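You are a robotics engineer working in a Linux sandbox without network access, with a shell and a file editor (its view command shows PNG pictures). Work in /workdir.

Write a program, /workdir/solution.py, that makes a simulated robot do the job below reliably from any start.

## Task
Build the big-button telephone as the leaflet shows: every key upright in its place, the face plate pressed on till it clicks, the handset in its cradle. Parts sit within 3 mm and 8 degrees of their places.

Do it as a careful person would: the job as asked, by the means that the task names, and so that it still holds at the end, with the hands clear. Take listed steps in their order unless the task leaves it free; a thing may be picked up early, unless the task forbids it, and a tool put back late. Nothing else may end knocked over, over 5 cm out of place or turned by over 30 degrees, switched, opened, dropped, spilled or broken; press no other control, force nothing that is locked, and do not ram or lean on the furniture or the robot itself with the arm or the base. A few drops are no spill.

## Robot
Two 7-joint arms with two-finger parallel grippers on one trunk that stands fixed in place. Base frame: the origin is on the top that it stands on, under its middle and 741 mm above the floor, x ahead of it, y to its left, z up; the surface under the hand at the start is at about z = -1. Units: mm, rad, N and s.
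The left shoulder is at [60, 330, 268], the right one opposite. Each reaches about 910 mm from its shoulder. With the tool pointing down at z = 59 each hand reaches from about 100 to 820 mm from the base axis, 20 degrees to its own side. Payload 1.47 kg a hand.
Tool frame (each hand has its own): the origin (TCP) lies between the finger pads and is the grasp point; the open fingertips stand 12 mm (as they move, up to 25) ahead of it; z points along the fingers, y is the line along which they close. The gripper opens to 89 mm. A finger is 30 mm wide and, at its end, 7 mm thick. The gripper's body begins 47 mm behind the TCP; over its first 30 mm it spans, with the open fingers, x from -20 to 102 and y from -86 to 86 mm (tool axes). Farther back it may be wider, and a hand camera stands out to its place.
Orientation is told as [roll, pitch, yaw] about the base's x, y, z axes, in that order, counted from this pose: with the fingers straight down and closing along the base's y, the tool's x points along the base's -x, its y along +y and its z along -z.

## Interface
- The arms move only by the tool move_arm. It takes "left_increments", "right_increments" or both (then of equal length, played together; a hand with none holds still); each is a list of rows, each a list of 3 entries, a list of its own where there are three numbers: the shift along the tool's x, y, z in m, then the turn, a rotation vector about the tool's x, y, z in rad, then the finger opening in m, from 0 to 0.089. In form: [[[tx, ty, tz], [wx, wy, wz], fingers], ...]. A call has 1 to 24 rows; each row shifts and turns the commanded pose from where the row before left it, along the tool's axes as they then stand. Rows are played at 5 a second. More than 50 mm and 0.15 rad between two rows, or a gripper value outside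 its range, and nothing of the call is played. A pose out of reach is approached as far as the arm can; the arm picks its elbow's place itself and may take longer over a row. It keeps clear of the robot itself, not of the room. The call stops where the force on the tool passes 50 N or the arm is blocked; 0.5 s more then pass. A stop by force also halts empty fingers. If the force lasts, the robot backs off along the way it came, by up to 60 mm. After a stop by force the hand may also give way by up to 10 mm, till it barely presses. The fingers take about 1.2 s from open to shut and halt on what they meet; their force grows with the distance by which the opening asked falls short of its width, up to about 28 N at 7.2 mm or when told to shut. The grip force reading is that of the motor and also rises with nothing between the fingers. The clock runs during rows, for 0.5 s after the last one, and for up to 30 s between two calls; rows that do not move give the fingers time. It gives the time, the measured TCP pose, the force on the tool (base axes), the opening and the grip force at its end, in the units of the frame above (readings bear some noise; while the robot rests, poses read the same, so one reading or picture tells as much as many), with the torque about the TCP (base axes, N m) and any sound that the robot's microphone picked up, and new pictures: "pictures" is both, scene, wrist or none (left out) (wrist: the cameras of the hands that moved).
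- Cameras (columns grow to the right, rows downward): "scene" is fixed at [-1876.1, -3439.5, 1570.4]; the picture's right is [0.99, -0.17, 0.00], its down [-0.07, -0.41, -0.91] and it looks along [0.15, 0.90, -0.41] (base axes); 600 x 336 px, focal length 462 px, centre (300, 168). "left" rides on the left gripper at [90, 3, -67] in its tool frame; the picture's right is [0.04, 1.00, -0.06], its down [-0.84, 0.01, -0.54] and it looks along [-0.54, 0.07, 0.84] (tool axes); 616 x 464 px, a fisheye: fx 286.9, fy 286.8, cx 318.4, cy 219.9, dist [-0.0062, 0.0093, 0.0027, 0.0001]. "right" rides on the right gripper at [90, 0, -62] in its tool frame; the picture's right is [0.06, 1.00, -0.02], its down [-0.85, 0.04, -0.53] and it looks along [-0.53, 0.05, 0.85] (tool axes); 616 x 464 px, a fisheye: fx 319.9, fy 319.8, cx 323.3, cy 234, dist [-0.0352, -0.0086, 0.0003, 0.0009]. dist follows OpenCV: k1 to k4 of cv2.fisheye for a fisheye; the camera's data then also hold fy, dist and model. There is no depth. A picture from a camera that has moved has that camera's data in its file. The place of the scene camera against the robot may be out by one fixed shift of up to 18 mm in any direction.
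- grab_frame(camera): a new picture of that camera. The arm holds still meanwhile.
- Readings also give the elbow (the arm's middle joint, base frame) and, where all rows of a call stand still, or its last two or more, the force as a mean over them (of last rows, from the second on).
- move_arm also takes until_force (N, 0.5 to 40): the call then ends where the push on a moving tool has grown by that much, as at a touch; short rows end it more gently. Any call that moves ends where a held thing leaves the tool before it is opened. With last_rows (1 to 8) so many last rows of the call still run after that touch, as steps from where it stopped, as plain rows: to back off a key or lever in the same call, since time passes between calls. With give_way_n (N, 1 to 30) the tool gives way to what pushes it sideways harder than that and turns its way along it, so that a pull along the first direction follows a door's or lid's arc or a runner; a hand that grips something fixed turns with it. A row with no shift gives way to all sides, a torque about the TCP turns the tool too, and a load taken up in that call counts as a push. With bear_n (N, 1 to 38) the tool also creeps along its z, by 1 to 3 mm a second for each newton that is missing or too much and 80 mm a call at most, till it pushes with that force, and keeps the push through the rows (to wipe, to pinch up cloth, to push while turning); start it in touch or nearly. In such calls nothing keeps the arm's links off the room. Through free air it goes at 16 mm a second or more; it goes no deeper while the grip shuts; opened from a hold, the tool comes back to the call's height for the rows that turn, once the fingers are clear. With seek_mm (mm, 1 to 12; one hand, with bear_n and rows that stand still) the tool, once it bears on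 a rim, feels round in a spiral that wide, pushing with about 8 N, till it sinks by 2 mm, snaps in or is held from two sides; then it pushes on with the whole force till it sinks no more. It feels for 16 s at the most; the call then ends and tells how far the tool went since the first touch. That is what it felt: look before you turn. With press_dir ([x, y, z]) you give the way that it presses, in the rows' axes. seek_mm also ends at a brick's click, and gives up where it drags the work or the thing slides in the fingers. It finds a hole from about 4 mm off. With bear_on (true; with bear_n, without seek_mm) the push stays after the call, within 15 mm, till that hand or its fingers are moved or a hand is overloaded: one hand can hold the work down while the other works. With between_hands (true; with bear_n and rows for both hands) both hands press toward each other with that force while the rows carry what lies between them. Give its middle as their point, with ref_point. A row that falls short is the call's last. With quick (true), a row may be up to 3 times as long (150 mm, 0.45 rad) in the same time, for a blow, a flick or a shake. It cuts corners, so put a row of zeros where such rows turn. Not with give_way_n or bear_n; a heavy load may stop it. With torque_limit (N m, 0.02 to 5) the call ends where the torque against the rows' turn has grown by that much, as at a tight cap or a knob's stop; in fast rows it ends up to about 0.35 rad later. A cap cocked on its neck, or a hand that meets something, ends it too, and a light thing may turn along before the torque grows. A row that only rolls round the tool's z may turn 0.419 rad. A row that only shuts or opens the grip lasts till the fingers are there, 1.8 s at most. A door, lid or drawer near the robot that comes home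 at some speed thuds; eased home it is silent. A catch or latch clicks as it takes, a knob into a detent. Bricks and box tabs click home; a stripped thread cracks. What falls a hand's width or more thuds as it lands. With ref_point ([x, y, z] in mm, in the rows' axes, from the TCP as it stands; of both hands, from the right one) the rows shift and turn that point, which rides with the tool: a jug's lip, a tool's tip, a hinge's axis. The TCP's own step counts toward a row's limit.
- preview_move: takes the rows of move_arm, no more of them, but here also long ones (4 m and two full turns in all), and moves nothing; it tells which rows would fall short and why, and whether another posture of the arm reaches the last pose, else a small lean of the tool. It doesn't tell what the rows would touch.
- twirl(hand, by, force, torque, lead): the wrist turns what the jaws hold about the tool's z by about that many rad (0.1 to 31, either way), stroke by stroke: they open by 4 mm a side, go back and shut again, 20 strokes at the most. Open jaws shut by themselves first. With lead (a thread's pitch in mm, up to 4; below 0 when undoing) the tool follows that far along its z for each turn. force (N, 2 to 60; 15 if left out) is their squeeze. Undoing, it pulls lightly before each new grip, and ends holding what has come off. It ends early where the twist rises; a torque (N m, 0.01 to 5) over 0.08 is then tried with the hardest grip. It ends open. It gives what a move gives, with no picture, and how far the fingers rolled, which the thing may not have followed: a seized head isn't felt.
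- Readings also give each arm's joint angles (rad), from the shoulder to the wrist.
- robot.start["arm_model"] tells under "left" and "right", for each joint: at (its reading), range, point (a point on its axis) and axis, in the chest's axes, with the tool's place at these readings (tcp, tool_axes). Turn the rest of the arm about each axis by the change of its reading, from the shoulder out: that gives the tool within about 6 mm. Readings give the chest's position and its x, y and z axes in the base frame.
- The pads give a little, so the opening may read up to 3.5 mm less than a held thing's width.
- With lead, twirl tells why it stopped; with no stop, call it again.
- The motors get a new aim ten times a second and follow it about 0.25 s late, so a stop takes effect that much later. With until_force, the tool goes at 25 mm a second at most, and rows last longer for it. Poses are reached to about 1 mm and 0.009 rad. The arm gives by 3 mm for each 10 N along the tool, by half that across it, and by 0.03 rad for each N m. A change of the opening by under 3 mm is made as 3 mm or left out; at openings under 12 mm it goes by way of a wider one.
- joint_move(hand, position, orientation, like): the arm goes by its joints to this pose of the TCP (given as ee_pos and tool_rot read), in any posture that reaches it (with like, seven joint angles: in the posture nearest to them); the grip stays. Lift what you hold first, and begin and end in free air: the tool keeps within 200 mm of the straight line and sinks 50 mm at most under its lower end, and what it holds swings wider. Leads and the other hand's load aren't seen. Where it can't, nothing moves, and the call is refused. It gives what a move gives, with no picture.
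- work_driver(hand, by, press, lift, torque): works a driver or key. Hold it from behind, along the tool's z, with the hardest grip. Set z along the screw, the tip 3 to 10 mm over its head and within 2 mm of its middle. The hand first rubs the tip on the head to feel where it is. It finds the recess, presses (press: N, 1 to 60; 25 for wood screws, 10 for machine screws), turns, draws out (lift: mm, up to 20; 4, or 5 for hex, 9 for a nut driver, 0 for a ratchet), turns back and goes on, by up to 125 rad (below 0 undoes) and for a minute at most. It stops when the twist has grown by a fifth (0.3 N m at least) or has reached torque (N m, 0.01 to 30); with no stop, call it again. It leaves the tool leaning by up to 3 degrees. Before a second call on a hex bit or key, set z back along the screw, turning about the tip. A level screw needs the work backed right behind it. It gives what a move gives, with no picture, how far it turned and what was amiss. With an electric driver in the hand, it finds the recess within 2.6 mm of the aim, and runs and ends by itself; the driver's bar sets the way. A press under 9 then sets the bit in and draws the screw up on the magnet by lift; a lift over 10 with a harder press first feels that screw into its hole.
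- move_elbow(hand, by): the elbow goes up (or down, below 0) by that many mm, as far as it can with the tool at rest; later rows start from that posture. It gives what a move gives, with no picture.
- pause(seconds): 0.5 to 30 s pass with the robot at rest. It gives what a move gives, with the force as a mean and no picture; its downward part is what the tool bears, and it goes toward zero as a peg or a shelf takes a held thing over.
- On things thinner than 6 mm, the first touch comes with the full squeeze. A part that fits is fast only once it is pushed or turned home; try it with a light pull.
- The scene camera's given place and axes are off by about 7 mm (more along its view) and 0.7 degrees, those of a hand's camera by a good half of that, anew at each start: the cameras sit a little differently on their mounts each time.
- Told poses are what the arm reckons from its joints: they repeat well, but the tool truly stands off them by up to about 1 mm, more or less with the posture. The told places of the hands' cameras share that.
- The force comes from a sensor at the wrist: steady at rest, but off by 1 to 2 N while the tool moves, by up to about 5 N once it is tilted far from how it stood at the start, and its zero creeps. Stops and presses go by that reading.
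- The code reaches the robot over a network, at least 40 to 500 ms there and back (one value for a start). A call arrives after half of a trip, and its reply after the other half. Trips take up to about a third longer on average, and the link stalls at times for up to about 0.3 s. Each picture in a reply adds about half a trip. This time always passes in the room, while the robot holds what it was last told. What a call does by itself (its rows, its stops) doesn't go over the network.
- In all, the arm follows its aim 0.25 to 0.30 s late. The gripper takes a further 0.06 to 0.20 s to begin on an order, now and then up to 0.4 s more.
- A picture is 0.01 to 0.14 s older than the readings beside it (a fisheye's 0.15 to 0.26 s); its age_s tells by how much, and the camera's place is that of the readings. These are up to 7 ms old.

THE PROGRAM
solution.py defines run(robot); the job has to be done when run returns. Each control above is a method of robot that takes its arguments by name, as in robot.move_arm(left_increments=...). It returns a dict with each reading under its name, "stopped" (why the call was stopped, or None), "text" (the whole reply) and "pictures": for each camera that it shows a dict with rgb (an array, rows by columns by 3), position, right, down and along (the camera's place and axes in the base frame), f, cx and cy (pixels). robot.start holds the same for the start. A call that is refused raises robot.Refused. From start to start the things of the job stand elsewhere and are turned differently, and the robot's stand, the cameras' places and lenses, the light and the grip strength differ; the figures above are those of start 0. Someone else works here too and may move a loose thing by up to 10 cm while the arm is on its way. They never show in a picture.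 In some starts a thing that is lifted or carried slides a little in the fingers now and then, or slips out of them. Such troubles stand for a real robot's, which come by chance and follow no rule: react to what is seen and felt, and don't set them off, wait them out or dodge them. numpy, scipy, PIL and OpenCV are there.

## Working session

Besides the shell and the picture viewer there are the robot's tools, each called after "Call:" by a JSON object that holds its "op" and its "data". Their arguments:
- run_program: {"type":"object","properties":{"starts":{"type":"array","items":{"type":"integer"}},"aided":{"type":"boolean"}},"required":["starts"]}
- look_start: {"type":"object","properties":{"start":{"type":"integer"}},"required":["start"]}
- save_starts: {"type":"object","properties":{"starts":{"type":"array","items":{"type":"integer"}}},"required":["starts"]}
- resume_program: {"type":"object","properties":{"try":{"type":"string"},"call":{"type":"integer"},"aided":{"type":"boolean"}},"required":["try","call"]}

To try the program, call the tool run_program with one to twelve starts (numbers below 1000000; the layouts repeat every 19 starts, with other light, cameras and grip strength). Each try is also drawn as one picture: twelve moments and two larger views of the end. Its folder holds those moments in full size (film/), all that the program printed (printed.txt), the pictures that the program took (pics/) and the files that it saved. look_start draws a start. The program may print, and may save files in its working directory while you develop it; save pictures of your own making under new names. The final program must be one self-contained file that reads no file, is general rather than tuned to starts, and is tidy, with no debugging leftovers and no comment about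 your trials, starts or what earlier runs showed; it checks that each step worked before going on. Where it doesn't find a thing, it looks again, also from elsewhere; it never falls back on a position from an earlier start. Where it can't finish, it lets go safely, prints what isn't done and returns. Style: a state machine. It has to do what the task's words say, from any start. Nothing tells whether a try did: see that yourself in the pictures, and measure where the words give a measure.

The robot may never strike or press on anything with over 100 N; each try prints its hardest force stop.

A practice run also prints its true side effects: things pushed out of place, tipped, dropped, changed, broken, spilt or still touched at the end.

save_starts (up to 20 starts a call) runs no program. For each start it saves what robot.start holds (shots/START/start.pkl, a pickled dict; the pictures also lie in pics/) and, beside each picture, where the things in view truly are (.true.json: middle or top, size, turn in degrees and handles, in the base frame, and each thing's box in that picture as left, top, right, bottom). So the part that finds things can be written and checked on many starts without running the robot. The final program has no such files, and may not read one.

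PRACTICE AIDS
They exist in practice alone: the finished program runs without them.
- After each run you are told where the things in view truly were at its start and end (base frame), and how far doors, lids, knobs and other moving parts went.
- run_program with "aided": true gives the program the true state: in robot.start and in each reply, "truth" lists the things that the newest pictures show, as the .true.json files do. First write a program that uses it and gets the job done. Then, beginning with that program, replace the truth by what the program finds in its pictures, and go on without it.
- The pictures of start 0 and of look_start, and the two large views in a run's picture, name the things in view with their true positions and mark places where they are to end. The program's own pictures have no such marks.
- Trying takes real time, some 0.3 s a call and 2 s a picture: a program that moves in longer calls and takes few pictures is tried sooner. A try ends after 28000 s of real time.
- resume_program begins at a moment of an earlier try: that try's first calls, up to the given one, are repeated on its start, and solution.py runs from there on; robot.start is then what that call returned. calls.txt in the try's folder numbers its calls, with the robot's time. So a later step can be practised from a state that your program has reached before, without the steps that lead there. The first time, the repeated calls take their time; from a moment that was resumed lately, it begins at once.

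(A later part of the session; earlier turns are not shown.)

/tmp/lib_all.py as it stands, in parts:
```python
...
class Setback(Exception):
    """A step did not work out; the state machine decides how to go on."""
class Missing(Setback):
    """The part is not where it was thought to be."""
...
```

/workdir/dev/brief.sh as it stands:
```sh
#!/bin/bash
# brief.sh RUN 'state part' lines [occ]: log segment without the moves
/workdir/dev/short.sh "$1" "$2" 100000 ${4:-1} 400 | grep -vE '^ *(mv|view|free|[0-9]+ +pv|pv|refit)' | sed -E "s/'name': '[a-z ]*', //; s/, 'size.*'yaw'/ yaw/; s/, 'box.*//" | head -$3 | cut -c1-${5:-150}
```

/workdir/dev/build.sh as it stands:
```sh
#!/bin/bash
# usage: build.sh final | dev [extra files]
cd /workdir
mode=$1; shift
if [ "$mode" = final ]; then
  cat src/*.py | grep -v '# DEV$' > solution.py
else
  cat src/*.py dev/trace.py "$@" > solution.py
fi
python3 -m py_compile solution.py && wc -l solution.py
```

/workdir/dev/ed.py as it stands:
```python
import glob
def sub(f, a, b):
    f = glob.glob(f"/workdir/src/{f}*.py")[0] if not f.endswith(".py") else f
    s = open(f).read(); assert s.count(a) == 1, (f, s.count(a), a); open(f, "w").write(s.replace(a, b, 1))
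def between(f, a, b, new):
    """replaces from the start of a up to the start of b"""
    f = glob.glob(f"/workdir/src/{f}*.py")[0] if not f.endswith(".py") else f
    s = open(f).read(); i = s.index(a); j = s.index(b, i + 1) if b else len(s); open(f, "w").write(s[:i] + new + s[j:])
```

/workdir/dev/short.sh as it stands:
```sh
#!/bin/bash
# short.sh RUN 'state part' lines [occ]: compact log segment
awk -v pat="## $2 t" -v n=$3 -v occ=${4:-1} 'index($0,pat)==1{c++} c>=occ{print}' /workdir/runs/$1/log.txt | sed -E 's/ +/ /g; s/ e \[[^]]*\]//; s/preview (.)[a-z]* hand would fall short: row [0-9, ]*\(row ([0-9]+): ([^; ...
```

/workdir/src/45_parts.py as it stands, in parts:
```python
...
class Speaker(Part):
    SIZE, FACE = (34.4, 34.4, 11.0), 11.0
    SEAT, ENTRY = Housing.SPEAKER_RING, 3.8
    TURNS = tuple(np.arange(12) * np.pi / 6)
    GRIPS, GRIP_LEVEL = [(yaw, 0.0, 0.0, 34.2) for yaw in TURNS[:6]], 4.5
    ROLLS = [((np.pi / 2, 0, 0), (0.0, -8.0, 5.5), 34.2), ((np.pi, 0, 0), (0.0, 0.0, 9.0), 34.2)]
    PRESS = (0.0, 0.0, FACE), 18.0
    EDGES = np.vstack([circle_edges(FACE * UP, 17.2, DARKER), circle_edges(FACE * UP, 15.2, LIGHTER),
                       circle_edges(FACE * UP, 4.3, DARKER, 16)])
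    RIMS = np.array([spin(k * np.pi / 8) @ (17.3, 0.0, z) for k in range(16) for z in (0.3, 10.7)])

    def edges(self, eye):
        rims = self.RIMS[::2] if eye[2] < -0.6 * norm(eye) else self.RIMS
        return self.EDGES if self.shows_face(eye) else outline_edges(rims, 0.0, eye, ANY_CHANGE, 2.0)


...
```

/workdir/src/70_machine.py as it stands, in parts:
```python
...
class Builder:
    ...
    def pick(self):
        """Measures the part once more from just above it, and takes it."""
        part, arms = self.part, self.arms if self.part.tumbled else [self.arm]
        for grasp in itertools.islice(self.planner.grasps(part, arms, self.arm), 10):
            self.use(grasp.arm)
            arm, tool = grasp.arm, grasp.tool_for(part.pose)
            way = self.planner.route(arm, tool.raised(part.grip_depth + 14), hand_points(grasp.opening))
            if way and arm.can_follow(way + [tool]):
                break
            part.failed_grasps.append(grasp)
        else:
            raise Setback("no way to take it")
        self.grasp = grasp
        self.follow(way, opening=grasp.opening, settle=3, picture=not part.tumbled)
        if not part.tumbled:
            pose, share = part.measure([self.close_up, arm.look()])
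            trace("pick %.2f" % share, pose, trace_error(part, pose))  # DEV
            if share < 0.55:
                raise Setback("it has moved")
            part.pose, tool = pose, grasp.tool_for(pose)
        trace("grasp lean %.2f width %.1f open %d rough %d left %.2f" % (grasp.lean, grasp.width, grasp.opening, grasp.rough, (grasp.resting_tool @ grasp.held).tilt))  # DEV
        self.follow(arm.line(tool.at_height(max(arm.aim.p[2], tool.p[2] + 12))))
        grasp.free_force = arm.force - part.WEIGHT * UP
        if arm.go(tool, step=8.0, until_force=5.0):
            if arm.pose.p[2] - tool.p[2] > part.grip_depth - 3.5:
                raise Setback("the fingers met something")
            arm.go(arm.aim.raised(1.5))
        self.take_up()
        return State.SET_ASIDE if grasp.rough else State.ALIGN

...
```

```bash
cd /workdir && r=$(ls runs | tail -1); echo $r; dev/brief.sh $r 'search speaker' 90 1 140 | grep -v "note key\|overturned 0.[0-8]"; python3 dev/res_over.py 031_start51 handset
```

```text
032_start53
## search speaker t162.9
 note speaker (520.0, 65.3, 27.8) yaw 5.4 tilt 34.9 0.81
## inspect speaker t165.2
speaker, inspect: out of reach
## regroup speaker t165.2
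## inspect speaker t165.2
## search speaker t165.2
 note handset (425.1, 530.3, -3.2) yaw 105.1 tilt 0.2 0.98
 note face plate (204.1, 506.2, 1.1) yaw -156.7 tilt 6.1 0.97
 note speaker (319.2, 285.3, 39.5) yaw 19.5 tilt 0.7 0.82
## inspect speaker t291.2
 inspect 0.21 (320.9, 286.6, 36.0) yaw 19.4 tilt 1.8
speaker, inspect: not where it was
## regroup speaker t297.0
## inspect speaker t297.0
## search speaker t297.0
 check 0.36 (0.5, -0.6, 0.1) yaw 0.0 tilt 0.0 TRUE-est [ 41.3 73.6 -21. ] yaw 47 tilt 180
 note speaker (312.7, 282.3, 39.0) yaw 19.5 tilt 0.8 0.85
## inspect speaker t306.1
 inspect 0.28 (307.6, 274.3, 48.1) yaw 19.4 tilt 37.6
speaker, inspect: not where it was
## regroup speaker t311.1
## inspect speaker t311.1
## search speaker t311.1
 check 0.33 (-0.2, -1.2, 0.2) yaw 0.0 tilt 0.0 TRUE-est [ 41.3 73.6 -21. ] yaw 47 tilt 180
 note speaker (363.4, 339.5, -8.5) yaw 19.6 tilt 1.9 0.81
## inspect speaker t330.8
 inspect 0.47 (364.4, 341.9, -5.3) yaw 19.9 tilt 2.0
speaker, inspect: not where it was
## regroup speaker t334.0
## inspect speaker t334.0
## search speaker t334.0
 note speaker (332.5, 277.5, 40.3) yaw 19.7 tilt 0.3 0.81
## inspect speaker t337.2
 inspect 0.82 (325.1, 274.9, 35.3) yaw 19.7 tilt 3.5
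 note speaker (325.1, 274.9, 35.3) yaw 19.7 tilt 3.5 0.82
## pick speaker t357.1
 pick 0.42 (324.3, 275.7, 26.8) yaw 19.6 tilt 10.7 TRUE-est [ 39.8 66.3 -28.2] yaw -64 tilt 180
speaker, pick: it has moved
## regroup speaker t360.8
## inspect speaker t360.8
 inspect 0.78 (326.1, 272.6, 35.0) yaw 19.4 tilt 2.7
 note speaker (326.1, 272.6, 35.0) yaw 19.4 tilt 2.7 0.78
## pick speaker t363.3
 pick 0.26 (325.8, 271.8, 34.3) yaw 19.4 tilt 0.0 TRUE-est [ 38.2 69.2 -35.8] yaw -63 tilt 180
speaker, pick: it has moved
## regroup speaker t368.3
## inspect speaker t368.3
 inspect 0.79 (327.1, 269.4, 34.4) yaw 19.0 tilt 1.8
 note speaker (327.1, 269.4, 34.4) yaw 19.0 tilt 1.8 0.79
## pick speaker t371.0
 pick 0.24 (326.8, 269.2, 33.6) yaw 19.0 tilt 0.0 TRUE-est [ 37.2 71.8 -35.1] yaw -63 tilt 180
speaker, pick: it has moved
## regroup speaker t375.3
2186 solution.py
['200']
```

```bash
cd /workdir && for n in speaker display handset "circuit board" "face plate"; do echo -n "$n: "; grep -h "note $n" runs/0{13,14,16,28,31}*/log.txt | awk '{print $NF}' | sort | uniq -c | awk '{printf "%s:%s ", $2, $1}'; echo; done; echo inspect; for n in speaker; do grep -h -A8 "## inspect $n" runs/0{13,14,16,28,31}*/log.txt | grep "    inspect" | awk '{print $2}' | sort | uniq -c | awk '{printf "%s:%s ", $2, $1}'; done
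```

```text
speaker: 0.78:1 0.81:1 0.82:3 0.85:1 0.86:5 0.88:4 0.89:2 0.90:4 0.91:2 0.93:3 0.94:1 0.95:3 0.96:3 0.97:4 0.98:1 0.99:7 1.00:48 
display: 0.70:2 0.71:3 0.72:2 0.73:6 0.74:3 0.75:9 0.77:1 0.78:2 0.79:1 0.80:6 0.81:5 0.82:7 0.83:3 0.84:4 0.85:2 0.86:3 0.87:3 0.88:3 0.89:5 0.90:2 0.91:5 0.92:2 0.93:2 0.94:10 0.96:7 0.97:3 0.98:8 0.99:13 1.00:11 
handset: 0.74:1 0.80:1 0.81:1 0.85:1 0.87:1 0.92:2 0.93:3 0.94:3 0.95:9 0.96:4 0.97:3 0.98:13 0.99:21 1.00:28 
circuit board: 0.85:3 0.86:1 0.87:2 0.88:5 0.89:5 0.90:3 0.91:6 0.92:15 0.93:6 0.94:14 0.95:15 0.96:3 0.97:1 
face plate: 0.79:1 0.81:4 0.83:1 0.84:1 0.85:2 0.86:1 0.88:1 0.89:3 0.90:5 0.91:3 0.92:3 0.93:2 0.94:1 0.96:9 0.97:7 0.98:11 0.99:14 1.00:22 
inspect
0.78:1 0.86:2 0.88:1 0.90:1 0.96:1 0.97:3 0.99:2 1.00:33 
```

Call:
{"op": "resume_program", "data": {"try": "031_start51", "call": 200, "aided": true}}

```text
start 51: the program ran to its end; ended at 683 s after 112 calls; force stops 0; side effects: none; picture: runs/033_start51/film.png
truly, at the start (base frame, mm): telephone circuit board middle [496.0, -189.0, 14.0], turned 88.0 degrees; display module middle [470.0, -320.0, 11.0], turned 108.0 degrees; speaker capsule middle [213.0, -321.0, 7.0], turned -26.0 degrees; one keycap middle [271.0, -307.0, 9.0], turned -14.0 degrees; two keycap middle [414.0, -153.0, 9.0], turned 33.0 degrees; three keycap middle [488.0, -57.0, 9.0], turned 77.0 degrees; four keycap middle [210.0, -382.0, 9.0], turned -149.0 degrees; five keycap middle [240.0, -143.0, 9.0], turned -36.0 degrees; six keycap middle [544.0, 278.0, 9.0], turned -180.0 degrees; seven keycap middle [453.0, -93.0, 9.0], turned -51.0 degrees; eight keycap middle [298.0, -386.0, 9.0], turned -143.0 degrees; nine keycap middle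 [425.0, -210.0, 9.0], turned 35.0 degrees; star keycap middle [437.0, -362.0, 9.0], turned 85.0 degrees; zero keycap middle [382.0, -181.0, 9.0], turned -130.0 degrees; hash keycap middle [286.0, -172.0, 9.0], turned -79.0 degrees; cordless handset middle [356.0, 381.0, 22.0], turned -88.0 degrees
truly, at the end (base frame, mm): display module middle [406.0, 7.0, 23.0], turned 87.0 degrees; speaker capsule middle [354.0, 114.0, 29.0], turned 33.0 degrees; one keycap middle [271.0, -307.0, 9.0], turned -14.0 degrees; two keycap middle [414.0, -153.0, 9.0], turned 33.0 degrees; three keycap middle [488.0, -57.0, 9.0], turned 77.0 degrees; four keycap middle [210.0, -382.0, 9.0], turned -149.0 degrees; five keycap middle [240.0, -143.0, 9.0], turned -36.0 degrees; six keycap middle [544.0, 278.0, 9.0], turned -180.0 degrees; seven keycap middle [453.0, -93.0, 9.0], turned -51.0 degrees; eight keycap middle [298.0, -386.0, 9.0], turned -143.0 degrees; nine keycap middle [425.0, -210.0, 9.0], turned 35.0 degrees; star keycap middle [437.0, -362.0, 9.0], turned 85.0 degrees; zero keycap middle [382.0, -181.0, 9.0], turned -130.0 degrees; hash keycap middle [286.0, -172.0, 9.0], turned -79.0 degrees; cordless handset middle [355.0, 114.0, 36.0], turned -93.0 degrees; face plate middle [350.0, 10.0, 32.0], turned -93.0 degrees
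```

```bash
cd /workdir && r=$(ls runs | tail -1); echo $r; dev/brief.sh $r 'search handset' 120 1 140 | grep -v "note key\|overturned 0.[0-8]\|## regroup\|## inspect" | uniq | head -70
```

```text
033_start51
## search handset t396.4
 check 0.63 (0.2, -0.6, 0.6) yaw -0.1 tilt 0.3 TRUE-est [ 4.3 216. -14.2] yaw 174 tilt 176
## press handset t399.4
 press [-6.] [ 0.2 0.2 -0.4] False
handset, press: the fingers do not meet it
## search handset t409.1
 check 0.69 (-0.4, 1.1, -0.0) yaw 0.2 tilt 0.6 TRUE-est [ 4.3 216. -14.2] yaw 174 tilt 176
## press handset t411.3
 press [-6.6] [ 0.2 0.1 -0.2] False
handset, press: the fingers do not meet it
## search handset t420.7
 overturned 1.00 0.99 (360.9, 330.3, 42.0) yaw 81.5 tilt 176.3 True
 note handset (360.9, 330.3, 42.0) yaw 81.5 tilt 176.3 1.00
      2  overturned 1.00 0.99 (360.9, 330.3, 42.0) yaw 81.6 tilt 176.3 True
 overturned 1.00 0.99 (360.7, 330.0, 42.1) yaw -98.4 tilt 176.3 True
 overturned 1.00 0.99 (360.7, 330.0, 42.1) yaw -98.3 tilt 176.3 True
 overturned 1.00 0.99 (360.7, 330.0, 42.1) yaw -98.4 tilt 176.3 True
 inspect 1.00 (361.3, 330.0, 41.8) yaw 72.1 tilt 175.8
 note handset (361.3, 330.0, 41.8) yaw 72.1 tilt 175.8 1.00
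## pick handset t595.0
 pick 0.77 (360.3, 330.6, 43.1) yaw 102.2 tilt 175.9 TRUE-est [ 0.2 -0.5 -0.5] yaw -21 tilt 176
 grasp lean 2.52 width 50.5 open 66 rough 1 left 1.52
## set_aside handset t606.4
 inspect 0.98 (396.9, 348.2, 26.9) yaw -49.9 tilt 85.2
 note handset (396.9, 348.2, 26.9) yaw -49.9 tilt 85.2 0.98
## pick handset t626.2
 pick 0.95 (395.9, 348.2, 27.6) yaw -50.1 tilt 86.2 TRUE-est [ 1.1 -0.1 1. ] yaw -24 tilt 85
 grasp lean 1.30 width 50.5 open 66 rough 1 left 0.30
## set_aside handset t639.4
 inspect 0.99 (407.4, 338.3, 5.9) yaw -47.8 tilt 2.9
 note handset (407.4, 338.3, 5.9) yaw -47.8 tilt 2.9 0.99
## pick handset t652.9
 pick 0.99 (407.6, 338.6, 5.8) yaw -47.9 tilt 3.0 TRUE-est [-0.6 -0.7 0.7] yaw -0 tilt 3
 grasp lean 0.00 width 47.4 open 63 rough 0 left 0.00
## align handset t662.1
 hold 0.86 d [-0.2 -0.01 0.85] deg [ 0.03 -0.03 0. ] TRUE-est [0.1 0.1 0.9] yaw -0 tilt 0
## insert handset t664.9
 over [-0.41 0.24 10.74] [ 0.08 -0.2 0.04] entry 7.9 rest 0.0
 height -1.0 [-0.1 0.4 0.5]
## press handset t674.1
 press [0.3 0.3] [ 0.2 -0.7 3.7] False
## check handset t681.6
 check 0.84 (-1.0, -0.1, 2.1) yaw -0.5 tilt 1.6 TRUE-est [ 0.5 0.4 -0.2] yaw -0 tilt 0
## choose handset t683.1
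```

```bash
cd /workdir && PYTHONPATH=dev python3 - <<'EOF'
from ed import *
sub("45", "    PRESS = (0.0, 0.0, FACE), 18.0\n", "    PRESS, CERTAIN = ((0.0, 0.0, FACE), 18.0), 0.87\n")
sub("70", 'raise Setback("it has moved")', 'raise Missing("it has moved")')
EOF
python3 dev/res_over.py 031_start53 speaker; cat > dev/ob.sh <<'EOF'
#!/bin/bash
cd /workdir; r=$(ls runs | tail -1); echo $r; dev/brief.sh $r "search $1" 400 1 140 | grep -v "note \(key\|face\|circ\)\|overturned \|## regroup\|## inspect\| inspect 0\.[89]\| inspect 1\| over \|height\|hold\|check 0.[0-4]" | uniq | head -${2:-50}
EOF
chmod +x dev/ob.sh
```

```text
2186 solution.py
['86']
```

Call:
{"op": "resume_program", "data": {"try": "031_start53", "call": 86, "aided": true}}

```text
start 53: the program ran to its end; ended at 566 s after 146 calls; force stops 0; side effects: none; picture: runs/034_start53/film.png
truly, at the start (base frame, mm): telephone circuit board middle [467.0, -31.0, 10.0], turned 82.0 degrees; display module middle [384.0, -201.0, 7.0], turned -10.0 degrees; speaker capsule middle [458.0, 444.0, 4.0], turned 44.0 degrees; one keycap middle [272.0, -152.0, 5.0], turned -17.0 degrees; two keycap middle [349.0, -23.0, 5.0], turned -157.0 degrees; three keycap middle [449.0, 102.0, 5.0], turned 175.0 degrees; four keycap middle [170.0, -74.0, 1.0], turned -109.0 degrees; five keycap middle [240.0, -214.0, 5.0], turned 104.0 degrees; six keycap middle [400.0, -148.0, 5.0], turned -94.0 degrees; seven keycap middle [167.0, -217.0, -3.0], turned 69.0 degrees; eight keycap middle [411.0, -2.0, 5.0], turned 0.0 degrees; nine keycap middle [173.0, 79.0, 1.0], turned -107.0 degrees; star keycap middle [398.0, 38.0, 5.0], turned -49.0 degrees; hash keycap middle [322.0, -232.0, 5.0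], turned -38.0 degrees; cordless handset middle [426.0, 530.0, 18.0], turned 105.0 degrees; face plate middle [204.0, 506.0, 9.0], turned -157.0 degrees
truly, at the end (base frame, mm): telephone circuit board middle [377.0, 166.0, 13.0], turned -91.0 degrees; display module middle [384.0, -201.0, 7.0], turned -10.0 degrees; speaker capsule middle [322.0, 268.0, 25.0], turned -62.0 degrees; one keycap middle [272.0, -152.0, 5.0], turned -17.0 degrees; two keycap middle [349.0, -23.0, 5.0], turned -157.0 degrees; three keycap middle [449.0, 102.0, 5.0], turned 175.0 degrees; four keycap middle [170.0, -74.0, 1.0], turned -109.0 degrees; five keycap middle [240.0, -214.0, 5.0], turned 104.0 degrees; six keycap middle [400.0, -148.0, 5.0], turned -94.0 degrees; seven keycap middle [167.0, -217.0, -3.0], turned 69.0 degrees; eight keycap middle [411.0, -2.0, 5.0], turned 0.0 degrees; nine keycap middle [173.0, 79.0, 1.0], turned -106.0 degrees; star keycap middle [398.0, 38.0, 5.0], turned -49.0 degrees; hash keycap middle [322.0, -232.0, 5.0], turned -38.0 degrees; cordless handset middle [426.0, 530.0, 18.0], turned 105.0 degrees; face plate middle [204.0, 506.0, 9.0], turned -157.0 degrees
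```

```bash
cd /workdir && dev/ob.sh speaker; python3 dev/res_over.py 031_start46 display
```

```text
034_start53
## search speaker t162.9
 note handset (426.1, 530.6, -3.5) yaw 105.2 tilt 0.3 1.00
 note speaker (364.0, 341.0, 6.8) yaw 36.1 tilt 177.5 1.00
 note speaker (364.5, 340.8, 5.1) yaw 35.6 tilt 177.6 1.00
## pick speaker t304.8
 pick 0.60 (363.8, 340.9, 9.2) yaw 145.7 tilt 179.9 TRUE-est [0.2 0.1 0.3] yaw 170 tilt 180
 grasp lean 2.52 width 34.1 open 50 rough 1 left 1.52
## set_aside speaker t320.1
 note speaker (416.0, 375.3, 16.9) yaw 16.5 tilt 87.5 0.87
## pick speaker t340.1
 pick 0.46 (415.5, 375.3, 17.3) yaw 20.6 tilt 88.7 TRUE-est [-0.3 -1.3 -2.5] yaw -67 tilt 91
speaker, pick: it has moved
## search speaker t349.4
 note speaker (415.3, 375.0, 13.8) yaw 144.4 tilt 89.7 0.87
 note speaker (415.5, 374.8, 14.5) yaw 144.3 tilt 89.9 0.91
## pick speaker t512.3
 pick 0.62 (415.1, 374.7, 16.0) yaw 149.1 tilt 90.5 TRUE-est [ 0.1 -0.6 -1. ] yaw 165 tilt 91
 grasp lean 1.30 width 34.1 open 50 rough 1 left 0.30
## set_aside speaker t525.8
 note speaker (441.2, 400.1, -1.9) yaw 134.3 tilt 0.8 1.00
## pick speaker t538.0
 pick 1.00 (441.1, 400.1, -2.2) yaw 134.3 tilt 0.0 TRUE-est [ 0.9 -0.1 0.8] yaw 178 tilt 0
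 grasp lean -0.00 width 34.1 open 50 rough 0 left 0.00
## align speaker t546.1
## insert speaker t549.0
## press speaker t557.4
 press [-0.4 -0.4] [0.3 0.9 5.8] False
## check speaker t564.4
 check 0.96 (-0.3, -0.4, -0.4) yaw 0.0 tilt 0.1 TRUE-est [-0.3 0.5 -0. ] yaw 29 tilt 0
## choose speaker t565.8
2186 solution.py
['154']
```

```bash
cd /workdir && ls && ls src dev && wc -l src/* && cat dev/build.sh && cat dev/ob.sh
```

```text
__pycache__
dev
pics
runs
shots
solution.py
src
start0
view
dev:
brief.sh
build.sh
cal5.pkl
data.py
dims.py
drops.py
drops_big.py
dsum.sh
ed.py
ends.py
fit0.py
fit1.py
fit2.py
fit3.py
legends.py
log.sh
m.py
mont.py
moves.py
near.py
ob.sh
off.py
res_over.py
resume.py
seg.sh
short.sh
summ.py
t_basin.py
t_check.py
t_chk.py
t_cover.py
t_depth.py
t_disp.py
t_false.py
t_find.py
t_gal.py
t_insp.py
t_keys.py
t_keys2.py
t_miss.py
t_near.py
t_over.py
t_pair.py
t_patch.py
t_plan.py
t_replay.py
t_rough.py
t_sil.py
t_tum.py
trace.py
tum.py
vis.py
x1.py
x2.py
x3.py
x4.py
x5.py
x6.py
x7.py
xlib.py

src:
10_geometry.py
20_arm.py
30_vision.py
40_housing.py
45_parts.py
47_tumbled.py
50_bench.py
60_pilot.py
70_machine.py
   155 src/10_geometry.py
   214 src/20_arm.py
   214 src/30_vision.py
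    76 src/40_housing.py
   420 src/45_parts.py
    98 src/47_tumbled.py
   195 src/50_bench.py
   231 src/60_pilot.py
   505 src/70_machine.py
  2108 total
#!/bin/bash
# usage: build.sh final | dev [extra files]
cd /workdir
mode=$1; shift
if [ "$mode" = final ]; then
  cat src/*.py | grep -v '# DEV$' > solution.py
else
  cat src/*.py dev/trace.py "$@" > solution.py
fi
python3 -m py_compile solution.py && wc -l solution.py
#!/bin/bash
cd /workdir; r=$(ls runs | tail -1); echo $r; dev/brief.sh $r "search $1" 400 1 140 | grep -v "note \(key\|face\|circ\)\|overturned \|## regroup\|## inspect\| inspect 0\.[89]\| inspect 1\| over \|height\|hold\|check 0.[0-4]" | uniq | head -${2:-50}
```

Call:
{"op": "run_program", "data": {"starts": []}}

```text
refused: 1 to 12 whole numbers below 1000000
```

Call:
{"op": "resume_program", "data": {"try": "031_start46", "call": 154, "aided": true}}

```text
start 46: the program ran to its end; ended at 1218 s after 251 calls; force stops 0; side effects: none; picture: runs/035_start46/film.png
truly, at the start (base frame, mm): telephone circuit board middle [445.0, -142.0, 17.0], turned 110.0 degrees; display module middle [387.0, -373.0, 15.0], turned -4.0 degrees; speaker capsule middle [505.0, 292.0, 11.0], turned 37.0 degrees; one keycap middle [260.0, -343.0, 13.0], turned 109.0 degrees; two keycap middle [474.0, 49.0, 13.0], turned 23.0 degrees; three keycap middle [195.0, -178.0, 13.0], turned -33.0 degrees; four keycap middle [343.0, -83.0, 13.0], turned -151.0 degrees; five keycap middle [312.0, -307.0, 13.0], turned 166.0 degrees; seven keycap middle [420.0, -329.0, 13.0], turned 65.0 degrees; eight keycap middle [458.0, -35.0, 13.0], turned 71.0 degrees; star keycap middle [217.0, -282.0, 13.0], turned -31.0 degrees; zero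 keycap middle [475.0, 110.0, 13.0], turned -8.0 degrees; hash keycap middle [163.0, -220.0, 5.0], turned 111.0 degrees; cordless handset middle [386.0, 417.0, 26.0], turned -104.0 degrees; face plate middle [342.0, 273.0, 21.0], turned -93.0 degrees; telephone leaflet middle [652.0, 18.0, 124.0], turned -96.0 degrees
truly, at the end (base frame, mm): telephone circuit board middle [389.0, 37.0, 20.0], turned -96.0 degrees; display module middle [387.0, 15.0, 31.0], turned 84.0 degrees; speaker capsule middle [345.0, 140.0, 32.0], turned -4.0 degrees; one keycap middle [260.0, -343.0, 13.0], turned 109.0 degrees; two keycap middle [474.0, 49.0, 13.0], turned 23.0 degrees; three keycap middle [195.0, -178.0, 13.0], turned -33.0 degrees; four keycap middle [343.0, -83.0, 13.0], turned -151.0 degrees; five keycap middle [312.0, -307.0, 13.0], turned 166.0 degrees; seven keycap middle [420.0, -329.0, 13.0], turned 65.0 degrees; eight keycap middle [458.0, -35.0, 13.0], turned 71.0 degrees; nine keycap middle [82.0, -44.0, 5.0], turned 111.0 degrees; star keycap middle [217.0, -282.0, 13.0], turned -31.0 degrees; zero keycap middle [475.0, 110.0, 13.0], turned -8.0 degrees; hash keycap middle [163.0, -220.0, 5.0], turned 111.0 degrees; cordless handset middle [386.0, 417.0, 26.0], turned -104.0 degrees; face plate middle [342.0, 273.0, 21.0], turned -93.0 degrees
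```

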